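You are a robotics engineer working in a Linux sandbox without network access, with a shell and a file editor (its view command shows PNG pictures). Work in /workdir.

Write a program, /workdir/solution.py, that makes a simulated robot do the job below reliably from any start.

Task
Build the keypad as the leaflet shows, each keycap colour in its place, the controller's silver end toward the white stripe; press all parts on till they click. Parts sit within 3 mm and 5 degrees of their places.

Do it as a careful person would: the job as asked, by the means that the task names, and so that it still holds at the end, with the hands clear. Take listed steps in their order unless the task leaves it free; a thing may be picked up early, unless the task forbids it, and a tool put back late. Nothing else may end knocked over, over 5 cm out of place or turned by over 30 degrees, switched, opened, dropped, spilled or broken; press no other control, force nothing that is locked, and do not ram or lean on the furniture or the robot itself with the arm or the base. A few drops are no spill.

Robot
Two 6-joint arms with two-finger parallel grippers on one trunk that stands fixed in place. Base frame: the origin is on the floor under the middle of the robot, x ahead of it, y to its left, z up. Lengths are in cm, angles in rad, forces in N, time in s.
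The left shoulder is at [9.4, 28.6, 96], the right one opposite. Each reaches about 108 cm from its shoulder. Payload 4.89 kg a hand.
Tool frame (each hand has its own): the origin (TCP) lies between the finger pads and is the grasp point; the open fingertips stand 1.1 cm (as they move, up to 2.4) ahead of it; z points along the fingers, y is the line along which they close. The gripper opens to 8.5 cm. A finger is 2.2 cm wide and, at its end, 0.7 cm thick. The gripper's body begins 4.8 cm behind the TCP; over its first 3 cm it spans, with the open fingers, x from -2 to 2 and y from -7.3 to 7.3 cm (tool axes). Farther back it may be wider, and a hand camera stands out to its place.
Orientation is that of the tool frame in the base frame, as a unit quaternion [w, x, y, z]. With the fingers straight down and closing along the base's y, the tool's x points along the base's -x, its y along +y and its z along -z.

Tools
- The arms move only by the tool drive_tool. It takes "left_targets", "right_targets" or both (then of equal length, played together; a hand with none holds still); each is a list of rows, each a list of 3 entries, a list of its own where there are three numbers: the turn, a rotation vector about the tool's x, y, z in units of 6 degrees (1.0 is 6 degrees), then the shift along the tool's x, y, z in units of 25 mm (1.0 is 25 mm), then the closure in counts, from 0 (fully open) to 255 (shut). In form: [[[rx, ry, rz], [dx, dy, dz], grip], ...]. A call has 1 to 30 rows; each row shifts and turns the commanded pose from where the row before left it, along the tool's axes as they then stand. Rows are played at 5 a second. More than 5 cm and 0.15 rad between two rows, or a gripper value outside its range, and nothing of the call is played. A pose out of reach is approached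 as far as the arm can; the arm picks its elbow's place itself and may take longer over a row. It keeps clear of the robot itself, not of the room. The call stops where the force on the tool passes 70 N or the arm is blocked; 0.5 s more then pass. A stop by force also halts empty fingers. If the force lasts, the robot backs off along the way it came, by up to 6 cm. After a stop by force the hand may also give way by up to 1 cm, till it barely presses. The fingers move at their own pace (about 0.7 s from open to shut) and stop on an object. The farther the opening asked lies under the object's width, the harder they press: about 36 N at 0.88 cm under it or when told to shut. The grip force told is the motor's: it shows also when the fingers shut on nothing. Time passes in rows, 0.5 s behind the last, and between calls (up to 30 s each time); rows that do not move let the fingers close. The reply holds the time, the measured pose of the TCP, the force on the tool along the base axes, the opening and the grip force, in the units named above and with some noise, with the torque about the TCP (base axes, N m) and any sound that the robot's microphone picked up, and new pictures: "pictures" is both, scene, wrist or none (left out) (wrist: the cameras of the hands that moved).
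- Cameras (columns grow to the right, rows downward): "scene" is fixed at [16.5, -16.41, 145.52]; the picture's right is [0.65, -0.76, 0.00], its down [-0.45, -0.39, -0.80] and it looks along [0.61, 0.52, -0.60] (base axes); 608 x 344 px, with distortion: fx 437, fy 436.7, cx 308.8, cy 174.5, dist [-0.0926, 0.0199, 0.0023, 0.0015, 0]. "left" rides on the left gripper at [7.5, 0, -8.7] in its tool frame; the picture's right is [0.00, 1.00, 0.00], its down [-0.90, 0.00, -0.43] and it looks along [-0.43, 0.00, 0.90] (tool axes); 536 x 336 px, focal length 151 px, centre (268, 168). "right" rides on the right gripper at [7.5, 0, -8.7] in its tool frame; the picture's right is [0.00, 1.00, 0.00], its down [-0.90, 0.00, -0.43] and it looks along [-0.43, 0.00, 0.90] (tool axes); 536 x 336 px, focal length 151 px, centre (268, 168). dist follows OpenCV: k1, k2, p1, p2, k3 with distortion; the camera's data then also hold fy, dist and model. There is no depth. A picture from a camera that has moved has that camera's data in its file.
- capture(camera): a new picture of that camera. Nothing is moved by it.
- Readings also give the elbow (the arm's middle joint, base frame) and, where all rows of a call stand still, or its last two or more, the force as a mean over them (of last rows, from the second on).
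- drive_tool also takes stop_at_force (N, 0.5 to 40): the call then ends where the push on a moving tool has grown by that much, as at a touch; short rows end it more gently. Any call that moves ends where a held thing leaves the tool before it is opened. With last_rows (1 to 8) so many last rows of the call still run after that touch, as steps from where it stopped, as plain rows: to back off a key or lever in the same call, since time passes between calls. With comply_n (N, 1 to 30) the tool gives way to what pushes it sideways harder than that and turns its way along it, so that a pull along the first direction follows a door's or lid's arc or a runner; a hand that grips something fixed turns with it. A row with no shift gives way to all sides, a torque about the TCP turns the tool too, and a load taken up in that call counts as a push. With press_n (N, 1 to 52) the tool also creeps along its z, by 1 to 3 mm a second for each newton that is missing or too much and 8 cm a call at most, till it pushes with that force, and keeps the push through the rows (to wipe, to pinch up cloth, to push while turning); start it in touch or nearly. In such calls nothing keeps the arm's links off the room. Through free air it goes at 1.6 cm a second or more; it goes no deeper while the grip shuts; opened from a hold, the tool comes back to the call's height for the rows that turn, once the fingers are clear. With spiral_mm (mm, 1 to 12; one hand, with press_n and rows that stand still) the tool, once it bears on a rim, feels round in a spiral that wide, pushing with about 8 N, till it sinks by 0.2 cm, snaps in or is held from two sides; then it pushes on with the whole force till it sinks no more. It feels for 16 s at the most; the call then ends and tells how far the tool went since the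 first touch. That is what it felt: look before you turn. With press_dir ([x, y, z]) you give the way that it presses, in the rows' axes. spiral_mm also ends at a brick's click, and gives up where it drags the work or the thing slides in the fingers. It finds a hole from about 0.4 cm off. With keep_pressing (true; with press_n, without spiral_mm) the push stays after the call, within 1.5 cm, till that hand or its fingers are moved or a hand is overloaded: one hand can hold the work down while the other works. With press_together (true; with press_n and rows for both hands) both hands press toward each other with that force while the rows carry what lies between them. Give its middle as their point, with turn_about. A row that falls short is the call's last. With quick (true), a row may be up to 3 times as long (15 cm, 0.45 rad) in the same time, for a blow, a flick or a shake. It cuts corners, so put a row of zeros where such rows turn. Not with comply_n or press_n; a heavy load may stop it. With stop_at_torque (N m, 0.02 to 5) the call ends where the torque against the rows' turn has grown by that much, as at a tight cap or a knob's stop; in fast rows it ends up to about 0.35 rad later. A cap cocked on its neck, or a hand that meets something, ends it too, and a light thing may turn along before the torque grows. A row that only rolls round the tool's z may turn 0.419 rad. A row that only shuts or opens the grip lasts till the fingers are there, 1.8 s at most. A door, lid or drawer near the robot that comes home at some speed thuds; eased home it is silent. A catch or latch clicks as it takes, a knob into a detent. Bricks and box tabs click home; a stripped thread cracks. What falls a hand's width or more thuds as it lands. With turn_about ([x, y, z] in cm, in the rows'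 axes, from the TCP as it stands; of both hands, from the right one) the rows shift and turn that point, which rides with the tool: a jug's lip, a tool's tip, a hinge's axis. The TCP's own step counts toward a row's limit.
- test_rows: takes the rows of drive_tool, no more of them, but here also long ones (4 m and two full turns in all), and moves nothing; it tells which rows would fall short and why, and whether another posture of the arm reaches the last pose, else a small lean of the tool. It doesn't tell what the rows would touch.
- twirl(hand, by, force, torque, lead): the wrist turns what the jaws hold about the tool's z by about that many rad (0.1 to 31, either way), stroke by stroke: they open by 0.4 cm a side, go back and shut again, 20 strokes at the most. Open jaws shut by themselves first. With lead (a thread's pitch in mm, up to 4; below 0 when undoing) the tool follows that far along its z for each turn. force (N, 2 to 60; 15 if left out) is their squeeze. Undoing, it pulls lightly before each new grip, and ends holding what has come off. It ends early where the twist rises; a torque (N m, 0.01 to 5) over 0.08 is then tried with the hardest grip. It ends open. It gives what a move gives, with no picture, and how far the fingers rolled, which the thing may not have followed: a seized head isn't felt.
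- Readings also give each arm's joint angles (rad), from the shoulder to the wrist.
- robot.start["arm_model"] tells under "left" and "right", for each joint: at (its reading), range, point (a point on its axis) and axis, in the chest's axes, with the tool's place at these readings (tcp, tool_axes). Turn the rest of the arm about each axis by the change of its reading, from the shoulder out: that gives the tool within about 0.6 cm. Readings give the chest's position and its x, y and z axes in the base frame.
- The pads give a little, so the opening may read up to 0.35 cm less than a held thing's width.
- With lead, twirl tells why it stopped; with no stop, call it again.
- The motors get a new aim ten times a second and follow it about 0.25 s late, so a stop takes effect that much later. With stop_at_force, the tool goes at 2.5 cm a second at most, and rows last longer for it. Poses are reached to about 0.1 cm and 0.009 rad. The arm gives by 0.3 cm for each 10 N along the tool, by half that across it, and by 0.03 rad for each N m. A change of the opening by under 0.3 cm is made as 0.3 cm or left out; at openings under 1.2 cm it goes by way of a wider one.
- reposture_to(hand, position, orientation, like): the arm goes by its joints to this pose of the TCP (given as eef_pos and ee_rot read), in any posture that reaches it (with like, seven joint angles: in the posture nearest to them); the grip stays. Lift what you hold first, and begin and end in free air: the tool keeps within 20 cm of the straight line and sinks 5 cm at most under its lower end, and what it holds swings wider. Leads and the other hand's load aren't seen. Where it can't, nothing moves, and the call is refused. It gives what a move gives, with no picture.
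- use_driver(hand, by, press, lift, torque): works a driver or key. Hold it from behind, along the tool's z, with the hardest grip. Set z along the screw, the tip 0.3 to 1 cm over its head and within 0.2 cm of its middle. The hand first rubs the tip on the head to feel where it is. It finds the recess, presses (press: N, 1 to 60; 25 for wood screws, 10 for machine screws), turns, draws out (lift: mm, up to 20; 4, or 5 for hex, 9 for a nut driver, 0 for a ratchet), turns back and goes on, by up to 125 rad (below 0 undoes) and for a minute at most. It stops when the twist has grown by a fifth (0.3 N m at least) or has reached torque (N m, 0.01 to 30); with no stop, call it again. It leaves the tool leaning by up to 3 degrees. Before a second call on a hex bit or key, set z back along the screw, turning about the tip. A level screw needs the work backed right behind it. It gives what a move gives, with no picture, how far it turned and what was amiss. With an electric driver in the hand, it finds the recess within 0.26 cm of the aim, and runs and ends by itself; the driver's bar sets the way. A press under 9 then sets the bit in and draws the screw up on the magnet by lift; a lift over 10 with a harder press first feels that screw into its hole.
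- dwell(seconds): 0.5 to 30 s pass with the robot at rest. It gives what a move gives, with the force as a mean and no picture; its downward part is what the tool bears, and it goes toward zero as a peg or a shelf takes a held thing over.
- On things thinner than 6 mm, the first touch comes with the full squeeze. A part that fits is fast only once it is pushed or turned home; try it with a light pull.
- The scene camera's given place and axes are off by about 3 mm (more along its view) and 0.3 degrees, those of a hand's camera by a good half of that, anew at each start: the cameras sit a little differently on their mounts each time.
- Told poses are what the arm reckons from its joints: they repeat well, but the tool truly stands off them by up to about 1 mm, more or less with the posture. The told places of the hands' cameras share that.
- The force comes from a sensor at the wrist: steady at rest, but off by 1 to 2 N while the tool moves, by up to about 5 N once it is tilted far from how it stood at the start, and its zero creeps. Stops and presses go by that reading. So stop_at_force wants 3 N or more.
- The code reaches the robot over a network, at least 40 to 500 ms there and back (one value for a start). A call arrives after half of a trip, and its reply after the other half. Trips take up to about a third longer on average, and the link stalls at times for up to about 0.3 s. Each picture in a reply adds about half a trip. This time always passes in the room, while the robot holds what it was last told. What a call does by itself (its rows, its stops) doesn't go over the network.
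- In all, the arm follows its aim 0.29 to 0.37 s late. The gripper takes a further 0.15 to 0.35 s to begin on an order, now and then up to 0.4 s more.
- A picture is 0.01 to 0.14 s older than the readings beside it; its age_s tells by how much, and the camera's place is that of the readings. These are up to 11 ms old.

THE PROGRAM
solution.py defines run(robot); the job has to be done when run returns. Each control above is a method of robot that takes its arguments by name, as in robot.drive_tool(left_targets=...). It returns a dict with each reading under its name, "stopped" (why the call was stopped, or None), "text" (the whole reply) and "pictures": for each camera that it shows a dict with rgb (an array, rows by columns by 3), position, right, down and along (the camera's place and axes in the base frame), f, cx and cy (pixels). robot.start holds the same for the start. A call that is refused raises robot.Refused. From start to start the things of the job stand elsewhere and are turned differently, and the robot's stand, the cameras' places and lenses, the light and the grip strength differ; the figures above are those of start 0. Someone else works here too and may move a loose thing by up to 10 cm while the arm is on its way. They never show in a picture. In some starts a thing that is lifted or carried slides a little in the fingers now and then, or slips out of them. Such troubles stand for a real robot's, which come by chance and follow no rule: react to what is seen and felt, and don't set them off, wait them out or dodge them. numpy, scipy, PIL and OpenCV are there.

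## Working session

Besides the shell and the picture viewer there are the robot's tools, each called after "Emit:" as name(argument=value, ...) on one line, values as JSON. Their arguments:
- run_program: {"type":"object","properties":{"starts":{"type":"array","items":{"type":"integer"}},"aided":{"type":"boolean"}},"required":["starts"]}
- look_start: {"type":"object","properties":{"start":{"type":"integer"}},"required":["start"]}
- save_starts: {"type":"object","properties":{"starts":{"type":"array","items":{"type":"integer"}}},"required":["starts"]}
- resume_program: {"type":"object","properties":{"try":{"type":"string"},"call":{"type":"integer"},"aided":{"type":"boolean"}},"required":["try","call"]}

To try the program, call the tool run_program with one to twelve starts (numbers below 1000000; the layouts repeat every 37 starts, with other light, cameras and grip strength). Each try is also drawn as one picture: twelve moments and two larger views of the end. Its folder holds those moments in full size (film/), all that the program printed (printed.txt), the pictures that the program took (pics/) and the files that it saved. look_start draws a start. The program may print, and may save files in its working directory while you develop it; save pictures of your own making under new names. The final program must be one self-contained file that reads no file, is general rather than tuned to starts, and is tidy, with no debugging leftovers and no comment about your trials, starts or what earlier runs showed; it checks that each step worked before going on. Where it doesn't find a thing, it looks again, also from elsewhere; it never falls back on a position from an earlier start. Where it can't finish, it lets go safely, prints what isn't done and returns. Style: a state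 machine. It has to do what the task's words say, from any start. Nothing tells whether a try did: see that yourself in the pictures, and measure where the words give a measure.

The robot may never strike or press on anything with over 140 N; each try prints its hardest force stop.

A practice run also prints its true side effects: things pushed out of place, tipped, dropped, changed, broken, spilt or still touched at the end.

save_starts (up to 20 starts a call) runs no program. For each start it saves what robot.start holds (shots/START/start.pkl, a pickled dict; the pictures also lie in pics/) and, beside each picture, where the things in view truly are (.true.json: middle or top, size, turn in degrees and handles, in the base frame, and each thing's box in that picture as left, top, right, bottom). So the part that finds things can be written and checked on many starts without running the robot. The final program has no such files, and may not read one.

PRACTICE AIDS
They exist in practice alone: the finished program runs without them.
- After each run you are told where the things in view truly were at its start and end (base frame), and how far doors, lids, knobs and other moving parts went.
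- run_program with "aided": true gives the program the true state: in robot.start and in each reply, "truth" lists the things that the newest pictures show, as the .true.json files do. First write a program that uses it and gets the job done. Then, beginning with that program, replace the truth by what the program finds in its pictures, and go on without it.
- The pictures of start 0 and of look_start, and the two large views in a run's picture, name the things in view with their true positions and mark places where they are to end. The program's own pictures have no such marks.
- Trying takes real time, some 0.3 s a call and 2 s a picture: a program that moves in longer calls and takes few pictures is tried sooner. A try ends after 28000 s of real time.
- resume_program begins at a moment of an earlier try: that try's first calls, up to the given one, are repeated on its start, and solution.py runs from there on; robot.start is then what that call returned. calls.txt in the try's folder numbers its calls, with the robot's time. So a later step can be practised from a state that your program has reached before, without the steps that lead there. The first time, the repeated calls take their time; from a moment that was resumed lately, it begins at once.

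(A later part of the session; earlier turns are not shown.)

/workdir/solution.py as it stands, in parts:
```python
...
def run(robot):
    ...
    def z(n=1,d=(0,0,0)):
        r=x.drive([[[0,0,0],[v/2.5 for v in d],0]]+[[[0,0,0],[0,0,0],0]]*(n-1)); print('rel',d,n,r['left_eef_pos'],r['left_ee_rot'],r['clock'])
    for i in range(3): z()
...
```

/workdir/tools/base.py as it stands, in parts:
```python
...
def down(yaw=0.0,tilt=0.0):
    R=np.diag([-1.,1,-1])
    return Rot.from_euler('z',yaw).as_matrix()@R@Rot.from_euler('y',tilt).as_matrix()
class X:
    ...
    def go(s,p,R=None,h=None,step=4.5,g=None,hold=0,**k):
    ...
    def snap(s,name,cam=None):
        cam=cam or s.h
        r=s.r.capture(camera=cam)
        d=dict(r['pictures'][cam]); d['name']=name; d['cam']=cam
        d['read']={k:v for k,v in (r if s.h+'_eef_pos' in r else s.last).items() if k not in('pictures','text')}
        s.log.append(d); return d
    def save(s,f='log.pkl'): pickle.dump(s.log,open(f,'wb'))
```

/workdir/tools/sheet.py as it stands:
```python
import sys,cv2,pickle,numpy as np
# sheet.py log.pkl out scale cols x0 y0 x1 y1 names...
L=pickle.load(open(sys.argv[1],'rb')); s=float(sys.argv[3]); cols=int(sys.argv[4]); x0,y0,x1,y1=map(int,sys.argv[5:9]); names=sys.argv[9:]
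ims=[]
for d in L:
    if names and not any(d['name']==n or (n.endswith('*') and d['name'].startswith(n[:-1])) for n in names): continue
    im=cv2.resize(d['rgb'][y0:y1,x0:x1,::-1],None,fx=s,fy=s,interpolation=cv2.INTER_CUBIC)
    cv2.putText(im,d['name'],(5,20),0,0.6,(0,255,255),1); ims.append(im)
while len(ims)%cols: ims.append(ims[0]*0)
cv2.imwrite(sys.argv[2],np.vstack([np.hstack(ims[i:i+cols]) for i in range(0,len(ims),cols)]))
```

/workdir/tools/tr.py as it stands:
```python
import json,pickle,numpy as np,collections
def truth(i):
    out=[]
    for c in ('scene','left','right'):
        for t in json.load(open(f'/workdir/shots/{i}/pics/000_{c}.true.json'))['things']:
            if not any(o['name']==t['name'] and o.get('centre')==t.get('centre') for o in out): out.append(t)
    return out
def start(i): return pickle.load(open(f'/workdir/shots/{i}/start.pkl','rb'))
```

```bash
cd /workdir; sed -n 1,64p runs/006_start0/printed.txt | cut -c1-170; python3 tools/sheet.py runs/006_start0/log.pkl v/a.png 2.2 3 138 30 398 250 'sw_s*' 'cap_s*' 'ctrl_s*' 'scr_s*';  python3 tools/sheet.py runs/006_start0/log.pkl v/b.png 4 4 218 140 318 230 sw_pre sw_at sw_grip sw_held cap_pre cap_at cap_grip cap_held scr_pre scr_at scr_grip scr_held
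```

```text
go [75 36 90] err [-0.03  0.01  0.01] [ 0.     0.004 -0.002] None t 2.0 F [-0.8, -0.1, -0.1] w 8.52 0.0
rel (0, 0, 0) 1 [74.96, 36.02, 89.99] [0.0, 0.0, 1.0, 0.0] 3.0
rel (0, 0, 0) 1 [74.96, 36.02, 89.99] [0.0, 0.0, 1.0, 0.0] 4.0
rel (0, 0, 0) 1 [74.96, 36.02, 89.99] [0.0, 0.0, 1.0, 0.0] 5.0
rel (0.05, 0, 0) 1 [74.96, 36.02, 89.99] [0.0, 0.0, 1.0, 0.0] 6.1
rel (0.05, 0, 0) 1 [74.9, 36.12, 89.97] [0.0, 0.001, 1.0, 0.0] 7.1
rel (0.05, 0, 0) 1 [74.8, 36.03, 89.99] [0.0, 0.001, 1.0, 0.0] 8.1
rel (0.05, 0, 0) 1 [74.8, 36.03, 89.98] [0.0, 0.001, 1.0, 0.0] 9.1
rel (-0.05, 0, 0) 1 [74.8, 36.03, 89.98] [0.0, 0.001, 1.0, 0.0] 10.1
rel (-0.05, 0, 0) 1 [74.8, 36.03, 89.98] [0.0, 0.001, 1.0, 0.0] 11.2
rel (-0.05, 0, 0) 1 [74.94, 36.04, 89.99] [0.0, 0.001, 1.0, 0.0] 12.2
rel (-0.05, 0, 0) 1 [74.94, 36.05, 90.0] [0.0, 0.001, 1.0, 0.0] 13.2
rel (0, 0, 2) 1 [74.96, 36.04, 88.05] [0.0, 0.001, 1.0, 0.0] 14.2
rel (0, 0, -2) 1 [74.94, 36.02, 89.99] [0.0, 0.001, 1.0, 0.0] 15.2
rel (0, 0, 2) 1 [74.94, 36.04, 88.05] [0.0, 0.001, 1.0, 0.0] 16.3
rel (0, 0, -2) 1 [74.97, 36.05, 89.99] [0.0, 0.001, 1.0, 0.0] 17.3
rel (0, 0, 2) 1 [75.02, 36.05, 87.99] [0.0, 0.001, 1.0, 0.0] 18.3
rel (0, 0, -2) 1 [74.97, 36.06, 90.0] [0.0, 0.001, 1.0, 0.0] 19.3
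rel (0, 0, 2) 4 [75.0, 36.06, 88.02] [0.0, 0.001, 1.0, 0.0] 20.9
rel (0, 0, -2) 4 [74.98, 36.06, 90.0] [0.0, 0.001, 1.0, 0.0] 22.5
rel (0, 0, 2) 4 [75.0, 36.07, 88.04] [0.0, 0.001, 1.0, 0.0] 24.2
rel (0, 0, -2) 4 [74.99, 36.07, 90.02] [0.0, 0.001, 1.0, 0.0] 25.8
rel (0, 0, 2) 4 [74.98, 36.06, 88.05] [0.0, 0.001, 1.0, 0.0] 27.4
rel (0, 0, -2) 4 [74.97, 36.06, 90.01] [0.0, 0.001, 1.0, 0.0] 29.0
rel (0, 4, 0) 1 [74.96, 40.02, 90.03] [0.0, 0.001, 1.0, -0.001] 30.0
rel (0, 0, 0) 1 [74.96, 39.99, 90.02] [0.0, 0.001, 1.0, 0.0] 31.1
rel (0, -4, 0) 1 [74.96, 36.05, 89.97] [0.0, 0.0, 1.0, 0.001] 32.1
rel (0, 0, 0) 1 [74.96, 36.06, 89.98] [0.0, 0.0, 1.0, 0.0] 33.1
rel (0, 4, 0) 1 [74.95, 40.06, 89.98] [0.0, 0.001, 1.0, -0.001] 34.1
rel (0, 0, 0) 1 [74.95, 40.06, 89.97] [0.0, 0.001, 1.0, 0.0] 35.1
rel (0, -4, 0) 1 [75.0, 36.03, 89.98] [0.0, 0.0, 1.0, 0.001] 36.1
rel (0, 0, 0) 1 [74.98, 36.04, 89.99] [0.0, 0.0, 1.0, 0.0] 37.2
0 8.52 38.2
32 7.44 39.6
64 6.45 41.0
96 5.31 42.5
128 4.23 43.9
160 3.12 45.3
192 2.13 46.7
224 1.05 48.1
go [75 36 95] err [-0.03  0.04  0.06] [ 0.    -0.006  0.006] None t 50.0 F [-0.3, 0.1, -0.7] w 8.52 0.0
go [ 56   0 100] err [-0.03 -0.33  0.2 ] [-0.0701 -0.0621  0.0721] None t 54.0 F [1.4, 0.2, 1.7] w 8.52 0.1
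go [62.  12.7 89.5] err [-0.02 -0.29  0.65] [-0.02  -0.018  0.01 ] stopped in row 4 (right hand): the arm was blocked (forearm on something outside); the commanded pose i
go [71.1 27.7 90. ] err [-0.02 -0.03 -0.06] [ 0.0059 -0.0009 -0.001 ] None t 57.6 F [-0.4, -0.4, -0.5] w 4.53 0.0
go [71.1 27.7 80. ] err [ 0.02 -0.06  0.1 ] [-0.0013  0.0043 -0.001 ] None t 59.0 F [-0.3, -0.2, -0.2] w 4.53 0.1
go [71.1  27.7  77.12] err [-0.02 -0.04 -0.07] [-0.0013  0.0043 -0.001 ] None t 61.2 F [-0.7, 0.1, -0.2] w 4.53 0.1
go [71.1  27.7  77.12] err [-0.02  0.03  0.03] [-0.0049 -0.0053  0.0029] None t 63.5 F [-0.5, -0.4, -0.1] w 1.56 36.1
go [71.1 27.7 90. ] err [-0.05  0.   -0.04] [ 0.0033 -0.0046  0.0029] None t 65.1 F [-0.4, -0.3, 0.0] w 1.56 35.5
go [ 62  30 104] err [ 0.18 -0.02 -0.03] [-0.0014  0.0071 -0.0028] None t 68.0 F [-0.3, -0.2, -0.8] w 1.56 35.8
go [62.  26.7 89.5] err [ 0.17 -5.8   0.62] [-0.024 -0.022  0.01 ] stopped in row 4 (right hand): the arm was blocked (forearm on something outside); the commanded pose i
go [62.  23.  99.4] err [ 0.03 -0.08 -0.01] [ 0.0014 -0.0014 -0.0014] None t 70.8 F [-0.8, -0.4, -0.5] w 1.56 35.5
go [62.   24.36 98.98] err [-0.05  -0.015  0.039] [-0.0077 -0.0009  0.0018] None t 72.9 F [-0.9, -0.1, -0.3] w 1.56 35.4
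go [62.   25.24 97.87] err [0.01  0.043 0.   ] [ 0.0044  0.0031 -0.0004] None t 74.9 F [-1.2, 0.6, -1.1] w 1.56 35.1
go [ 62  30 104] err [ 0.08  0.01 -0.02] [ 0.0014 -0.0014  0.0057] None t 77.8 F [-0.7, -0.2, -0.6] w 1.56 35.8
go [62.  12.7 89.5] err [0.07 1.54 0.76] [-0.016 -0.024 -0.004] stopped in row 2 (right hand): the arm was blocked (forearm on something outside); the commanded pose is n
go [71.1 27.7 90. ] err [ 0.    0.09 -0.07] [ 0.002  -0.0003  0.0029] None t 81.7 F [-1.1, -1.0, 0.5] w 1.56 35.6
go [71.1 27.7 78. ] err [-0.03 -0.04  0.  ] [0.     0.     0.0029] None t 83.2 F [-0.7, -0.3, 0.0] w 1.56 35.9
go [71.1  27.7  77.12] err [ 0.06 -0.02  0.01] [ 0.      0.     -0.0053] None t 84.3 F [-0.6, 0.0, 0.6] w 1.56 35.9
go [71.16 27.68 77.13] err [-0.04  0.    0.02] [0.     0.     0.0029] None t 86.2 F [-0.9, -0.5, 0.6] w 4.56 0.1
go [71.1 27.7 90. ] err [-0.03  0.02 -0.09] [-0.0062 -0.001  -0.0053] None t 87.6 F [-1.0, -0.1, -0.3] w 4.56 0.0
go [69.4 22.1 90. ] err [0.03 0.01 0.07] [ 0.0063 -0.0002  0.0025] None t 89.0 F [0.1, -0.5, -0.3] w 4.56 0.0
go [69.4 22.1 80. ] err [ 0.04 -0.03 -0.01] [-0.0033 -0.003   0.0025] None t 90.4 F [-0.9, -0.4, 0.3] w 4.56 0.0
go [69.4  22.1  76.62] err [-0.03 -0.03 -0.04] [ 0.0026  0.0012 -0.0038] None t 92.8 F [-0.7, -0.8, 0.9] w 4.56 0.0
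go [69.4  22.1  76.62] err [-0.01  0.05  0.02] [0.0026 0.0012 0.0051] None t 95.1 F [0.0, -0.7, 0.2] w 1.8 35.9
```

View /workdir/v/a.png

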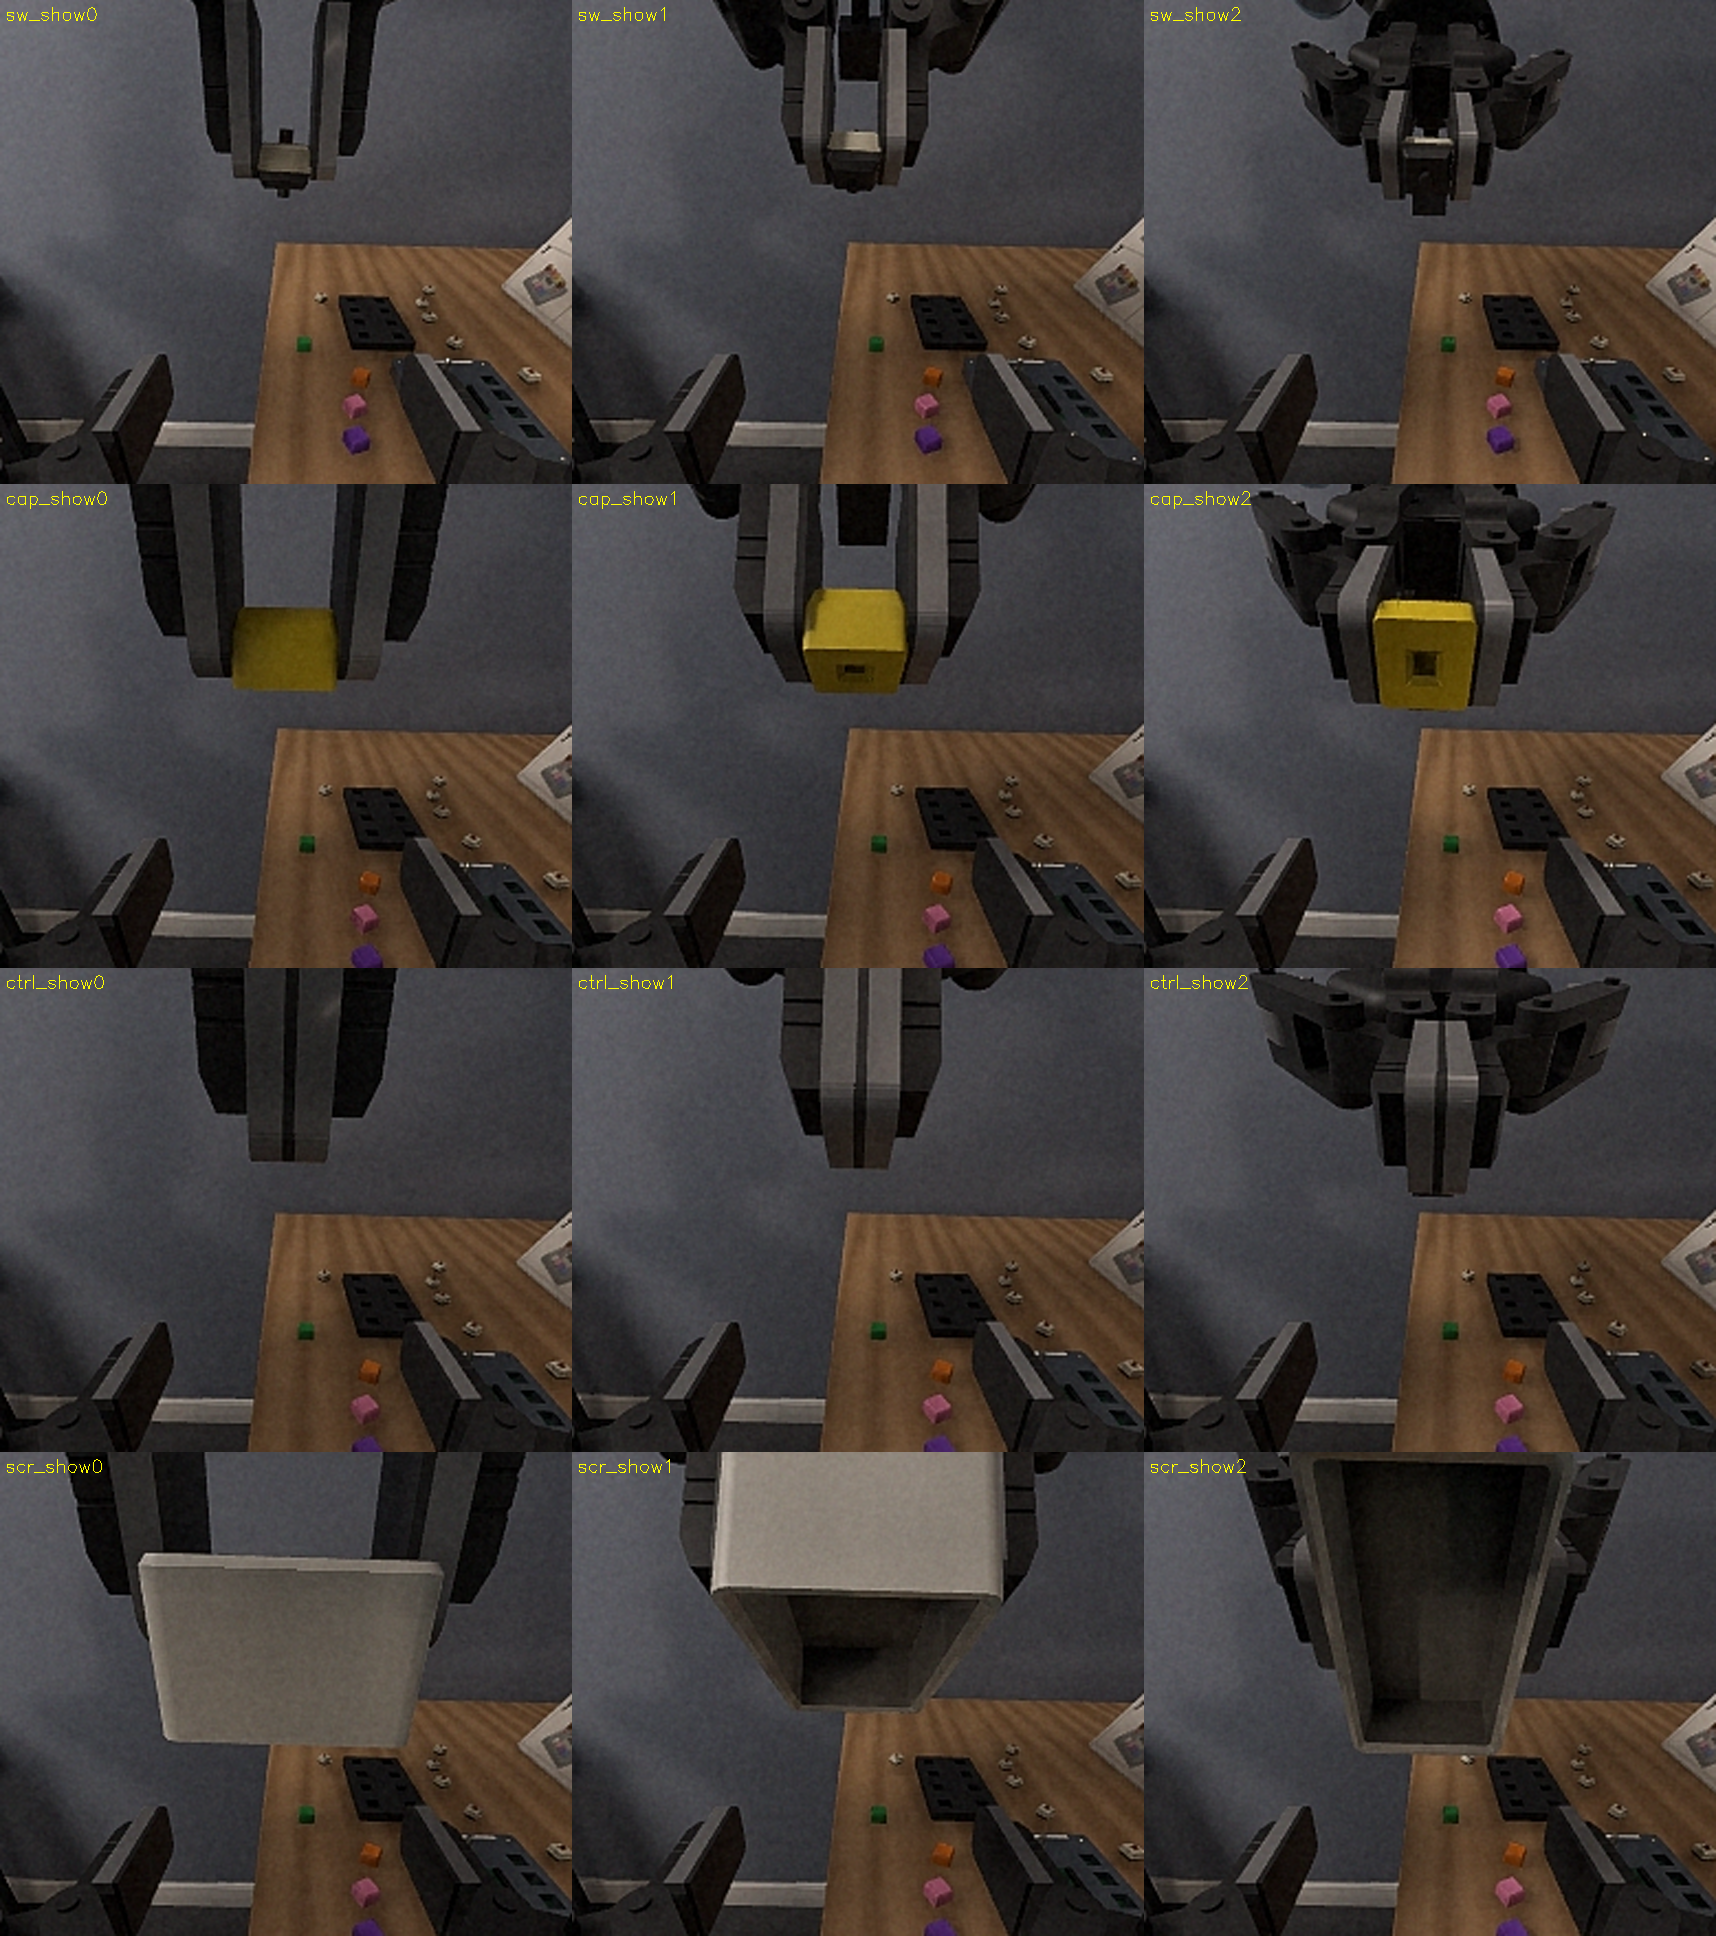

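View /workdir/v/b.png

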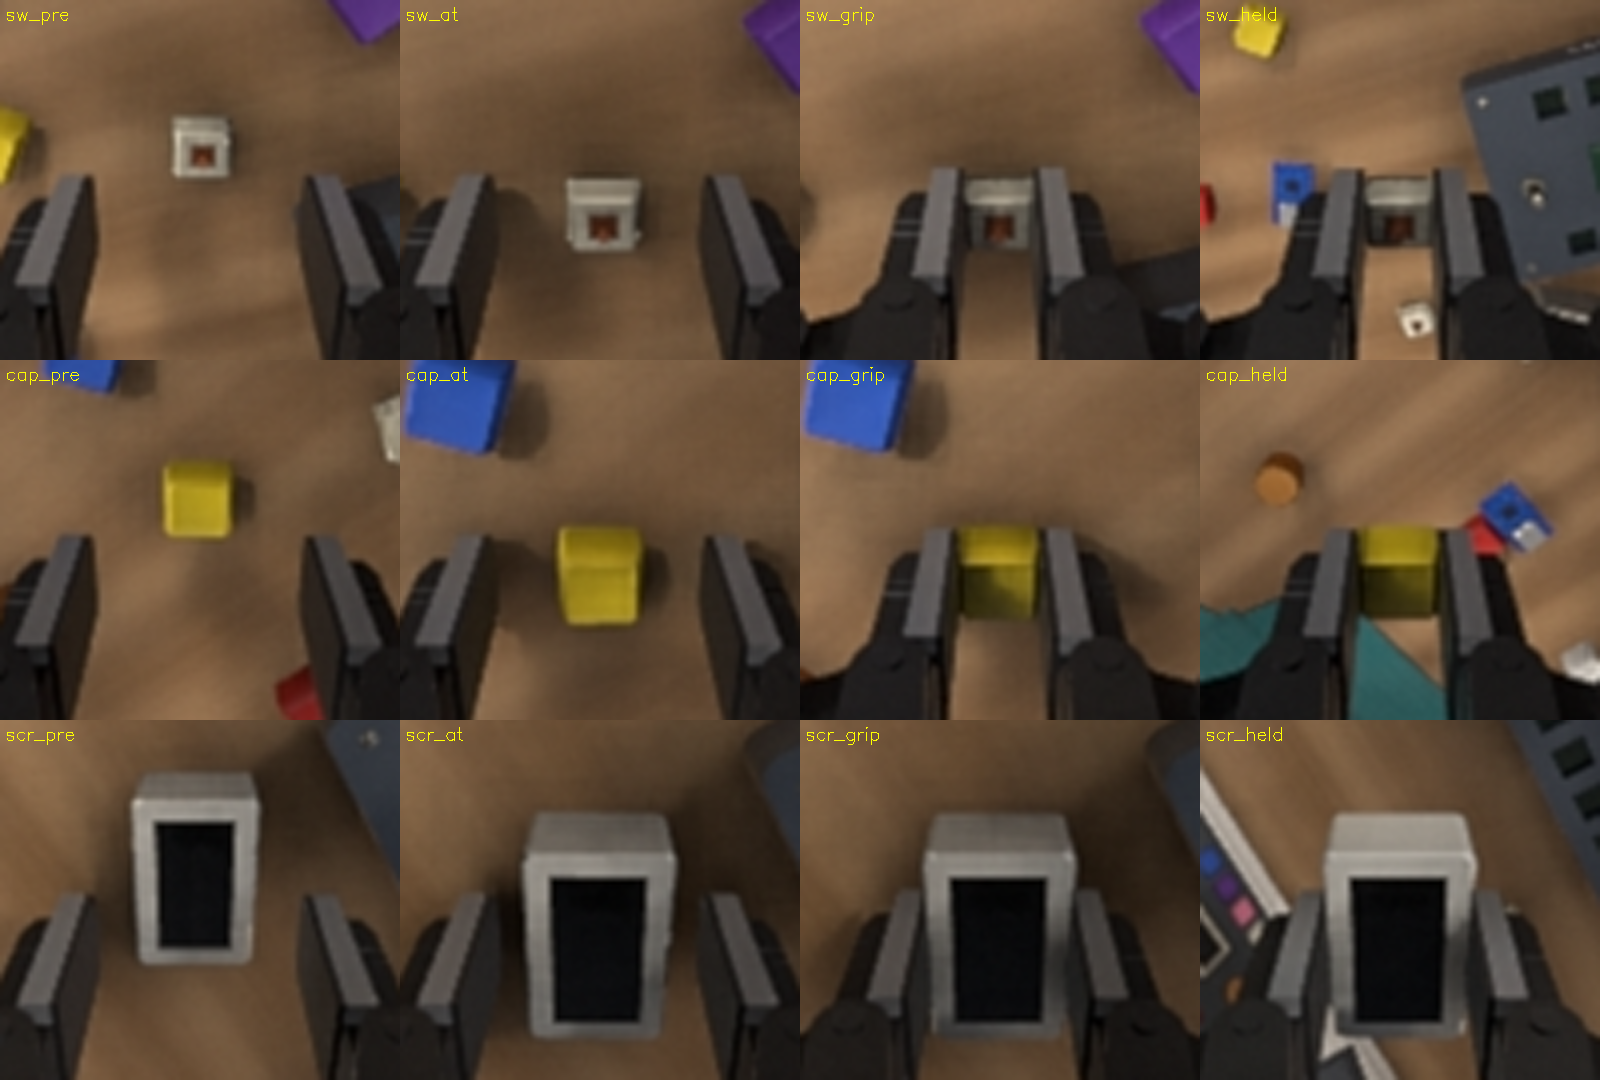

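```bash
cd /workdir; cat > tools/rect.py <<'E'
import numpy as np,cv2
def proj(p,X):
    d=X-p['position']; z=d@p['along']; x=d@p['right']/z; y=d@p['down']/z
    if 'dist' in p:
        k1,k2,p1,p2,k3=p['dist']; r2=x*x+y*y; f=1+k1*r2+k2*r2*r2
        x,y=x*f+2*p1*x*y+p2*(r2+2*x*x),y*f+p1*(r2+2*y*y)+2*p2*x*y
    return np.stack([x*p['f']+p['cx'],y*p.get('fy',p['f'])+p['cy']],-1)
def rect(p,c,yaw,z,w,h,s):
    u,v=np.meshgrid((np.arange(int(w*s))+.5)/s-w/2,h/2-(np.arange(int(h*s))+.5)/s)
    X=np.stack([c[0]+u*np.cos(yaw)-v*np.sin(yaw),c[1]+u*np.sin(yaw)+v*np.cos(yaw),0*u+z],-1)
    q=proj(p,X).astype(np.float32)
    return cv2.remap(p['rgb'],q[...,0],q[...,1],cv2.INTER_CUBIC)[...,::-1].copy()
E
python3 - <<'E'
import sys; sys.path.insert(0,'tools')
from tr import *; from rect import *
L=pickle.load(open('runs/005_start0/log.pkl','rb'))
ims=[rect(d,(79.5,36.2),-np.pi/2,76,15,12,50) for d in L[:3]]
L2=pickle.load(open('runs/006_start0/log.pkl','rb'))
d=[d for d in L2 if d['name']=='sw_show0'][0]
z=cv2.resize(cv2.convertScaleAbs(d['rgb'][80:128,238:298,::-1],alpha=1.8),(750,600),interpolation=cv2.INTER_CUBIC)
print(d['position'],d['along'],d['down'])
for im in ims:
    for k in range(-7,8): cv2.line(im,(375+50*k,0),(375+50*k,8),(0,255,255)); cv2.line(im,(0,300+50*k),(8,300+50*k),(0,255,255))
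cv2.imwrite('v/a.png',np.vstack([np.hstack(ims[:2]),np.hstack([ims[2],z])]))
for i in range(37):
    T=truth(i); P=np.array([t['centre'] for t in T[1:]]); r=np.hypot(P[:,0]-6,P[:,1]-42)
    D=np.linalg.norm(P[:,None,:2]-P[None,:,:2],axis=2)+np.eye(len(P))*99
    print(i,'far',np.sort(r)[-3:].round(1),'mind',D.min().round(1),[t for t in T if t['tilt']])
E
```

```text
[62.13 12.49 97.82] [ 5.000e-04  8.927e-01 -4.508e-01] [ 0.0227 -0.4507 -0.8924]
0 far [83.6 84.  84.3] mind 4.5 []
1 far [84.1 86.2 89.9] mind 4.1 []
2 far [87.5 88.6 91.3] mind 5.3 []
3 far [88.7 89.  89.1] mind 4.6 []
4 far [84.6 88.4 90.7] mind 4.6 [{'name': 'key switch', 'centre': [72.1, 63.5, 74.8], 'size': [1.6, 1.6, 1.8], 'yaw': 122.0, 'tilt': 102, 'foot_top_z': [73.8, 75.7], 'box': [211, 235, 219, 242]}]
5 far [84.6 85.9 93.9] mind 5.7 []
6 far [87.8 88.6 89. ] mind 4.8 [{'name': 'key switch', 'centre': [71.4, 46.4, 74.8], 'size': [1.6, 1.6, 1.8], 'yaw': -114.0, 'tilt': 102, 'foot_top_z': [73.8, 75.7], 'box': [246, 222, 254, 229]}]
7 far [90.9 91.7 92.7] mind 4.5 []
8 far [91.  92.  92.2] mind 4.7 []
9 far [82.6 88.3 88.9] mind 4.5 []
10 far [91.6 92.5 96.6] mind 4.2 []
11 far [89.6 90.4 90.6] mind 4.3 []
12 far [88.3 89.4 89.8] mind 4.0 []
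13 far [89.8 89.9 91.4] mind 4.4 []
14 far [85.6 85.7 88. ] mind 4.8 []
15 far [86.4 87.8 91.9] mind 4.0 []
16 far [84.6 89.  94.8] mind 4.4 []
17 far [84.7 87.3 87.8] mind 4.2 []
18 far [90.7 91.3 94.3] mind 4.3 []
19 far [83.2 86.  89.1] mind 4.5 []
20 far [85.3 86.  90.7] mind 4.8 []
21 far [83.6 89.2 89.6] mind 4.6 []
22 far [87.8 92.7 95.3] mind 4.5 []
23 far [88.1 89.4 91.5] mind 5.5 []
24 far [89.2 89.8 90.5] mind 3.9 []
25 far [88.7 88.9 91.3] mind 4.5 []
26 far [83.3 85.5 94.1] mind 4.2 []
27 far [87.3 87.6 88.1] mind 5.3 []
28 far [87.2 89.3 92.2] mind 4.3 []
29 far [83.2 83.3 84.2] mind 3.7 []
30 far [88.3 88.7 89.1] mind 4.2 []
31 far [82.6 83.3 88.3] mind 4.9 []
32 far [89.2 90.  90.7] mind 4.1 []
33 far [91.  91.1 94.2] mind 4.4 []
34 far [89.9 90.3 92.2] mind 5.0 []
35 far [91.6 92.  92.4] mind 4.2 []
36 far [84.5 86.1 88.2] mind 4.7 []
```

View /workdir/v/a.png

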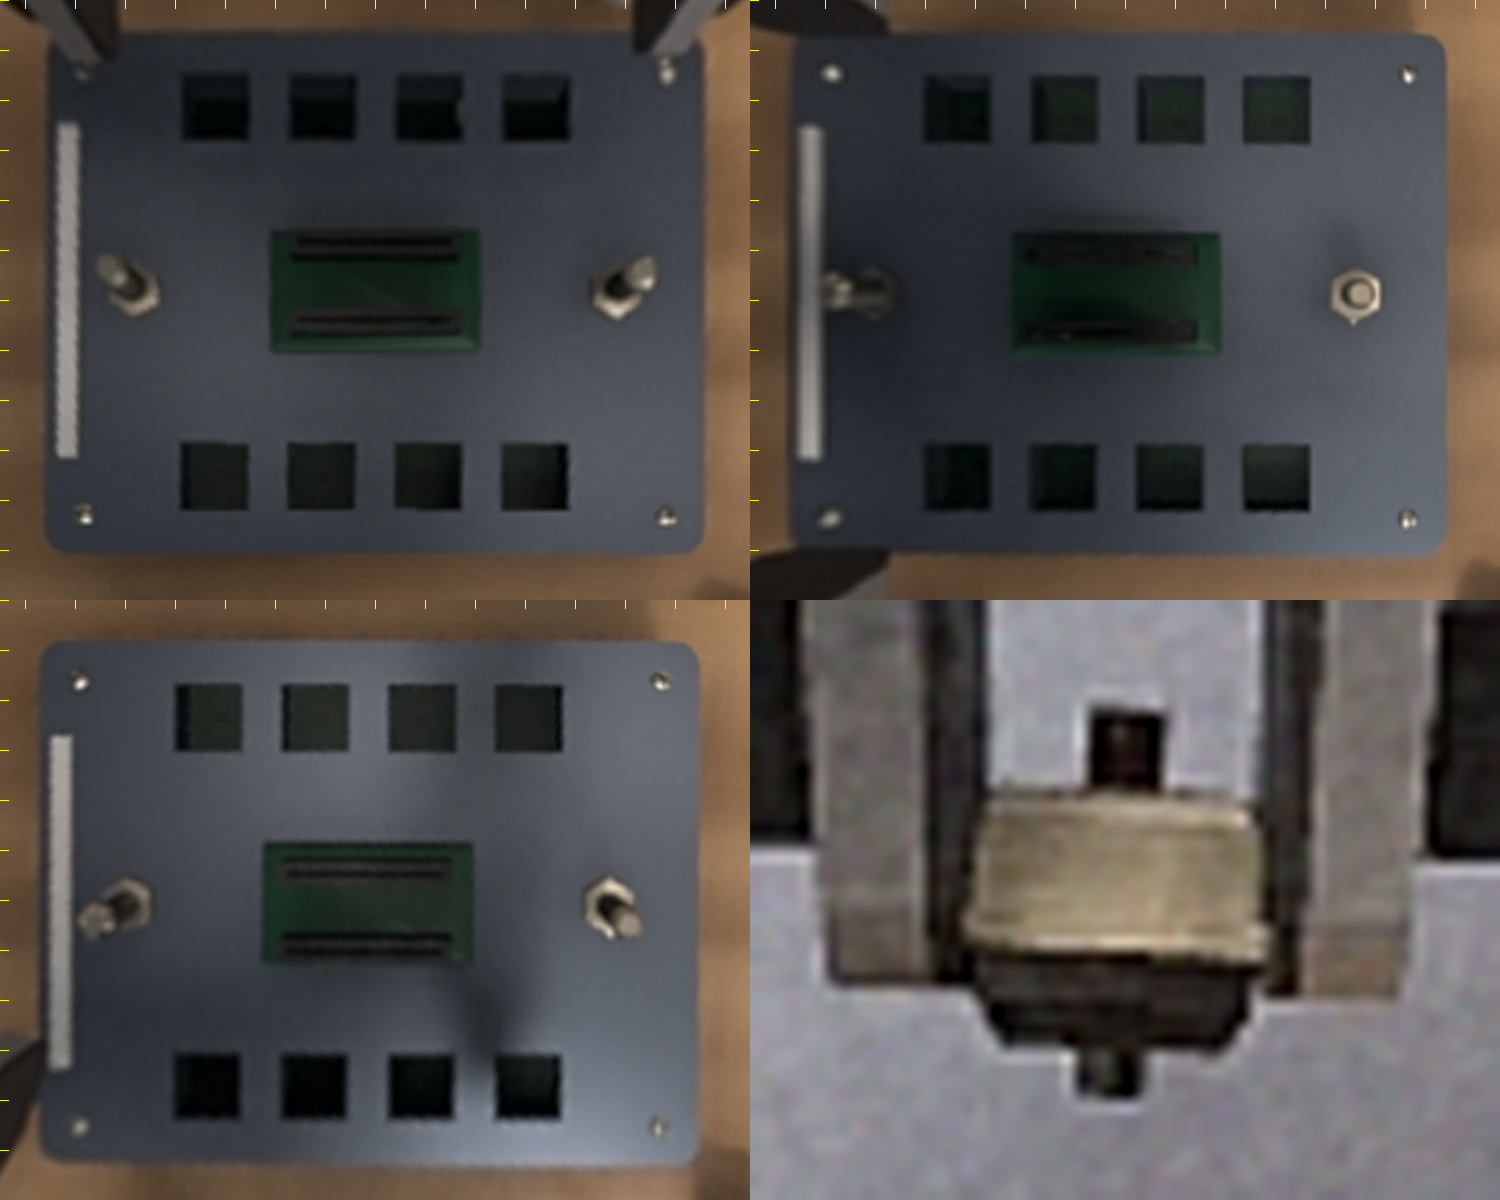

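```bash
cd /workdir; python3 - <<'E'
import sys; sys.path.insert(0,'tools')
from tr import *; from rect import *; from base import *
ims=[];M=[]
for i in range(37):
    d=start(i); p=d['pictures']['scene']
    im=rect(p,(88,42),-np.pi/2,74,100,70,3.0)
    for x in (60,100,110): cv2.line(im,(0,int((123-x)*3)),(299,int((123-x)*3)),(0,255,255))
    cv2.putText(im,str(i),(3,15),0,0.5,(0,255,0),1); ims.append(im)
    q=d['pictures']['left']; am=d['arm_model']['left']; R=np.array(d['chest axes']).T@np.array(am['tool_axes']).T
    M.append(np.r_[R.T@(q['position']-d['left_eef_pos']),R.T@q['along'],R.T@q['right']])
M=np.array(M); print(M.mean(0).round(4),M.std(0).round(4))
ims+= [ims[0]*0]*5
cv2.imwrite('v/a.png',np.vstack([np.hstack(ims[r*6:r*6+6]) for r in range(7)]))
E
```

```text
[ 7.5191e+00  1.7000e-02 -8.7260e+00 -4.3040e-01  2.0000e-04  9.0260e-01
  0.0000e+00  1.0000e+00 -2.0000e-04] [0.0388 0.0454 0.0156 0.001  0.0009 0.0005 0.001  0.     0.0008]
```

View /workdir/v/a.png

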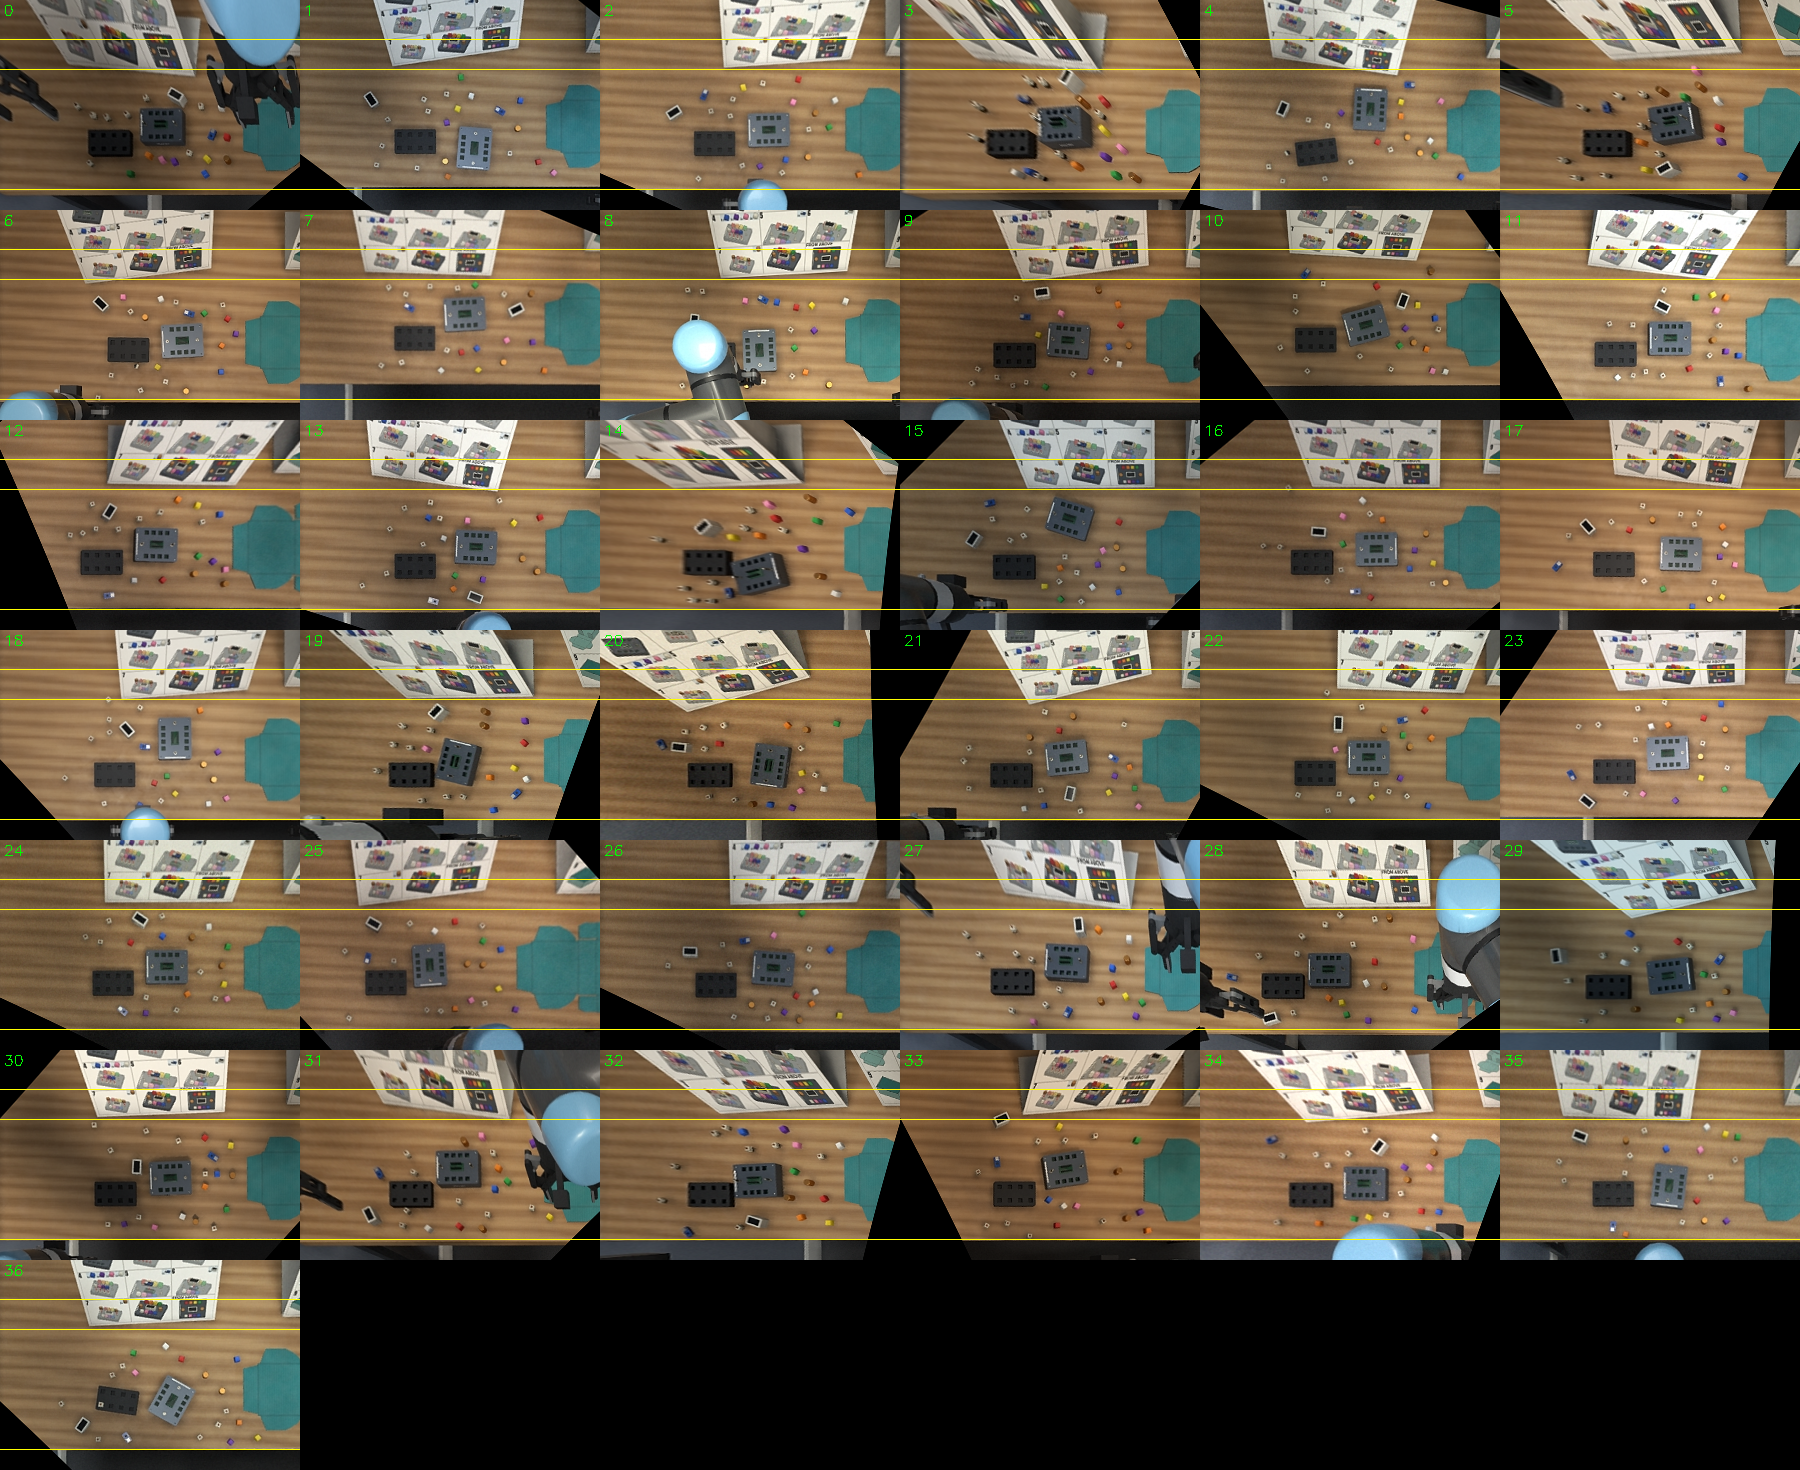

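```bash
cd /workdir; cat tools/base.py > solution.py; cat >> solution.py <<'E'
def run(robot):
    x=X(robot)
    T=robot.start['truth']
    x.go([70,42,102],down(),g=255); x.snap('high')
    for i,(a,b) in enumerate([(74,64),(74,42),(74,20),(89,22),(90,42),(89,62)]):
        x.go([a,b,89],down()); x.snap(f'sv{i}')
    c=[t for t in T if t['name']=='keypad case'][0]['centre']
    x.go([c[0],c[1],89],down())
    for i,yaw in enumerate([-1.5,0,1.5]):
        R=down(yaw); d=Rot.from_euler('z',yaw).apply([1,0,0])
        x.go(np.array([c[0],c[1],82])+3*d*(c[0]<88 or i!=1),R); x.snap(f'cal{i}')
    x.go([c[0],c[1],85],down(),g=160)
    seen=set()
    for t in T:
        k=t['name'] if 'cap' not in t['name'] else 'cap'
        if t['tilt']: k='lying'
        p=t['centre']
        if k in seen or 'case' in k or p[0]>92 or np.hypot(p[0]-6,p[1]-42)>91: continue
        seen.add(k)
        yaw=np.radians((t['yaw']+45)%90-45)
        x.go([p[0],p[1],84],down(yaw)); x.go([p[0],p[1],80.5],down(yaw)); x.snap('near '+k); x.go([p[0],p[1],84],down(yaw))
    x.save()
E
```

```text
(no output)
```

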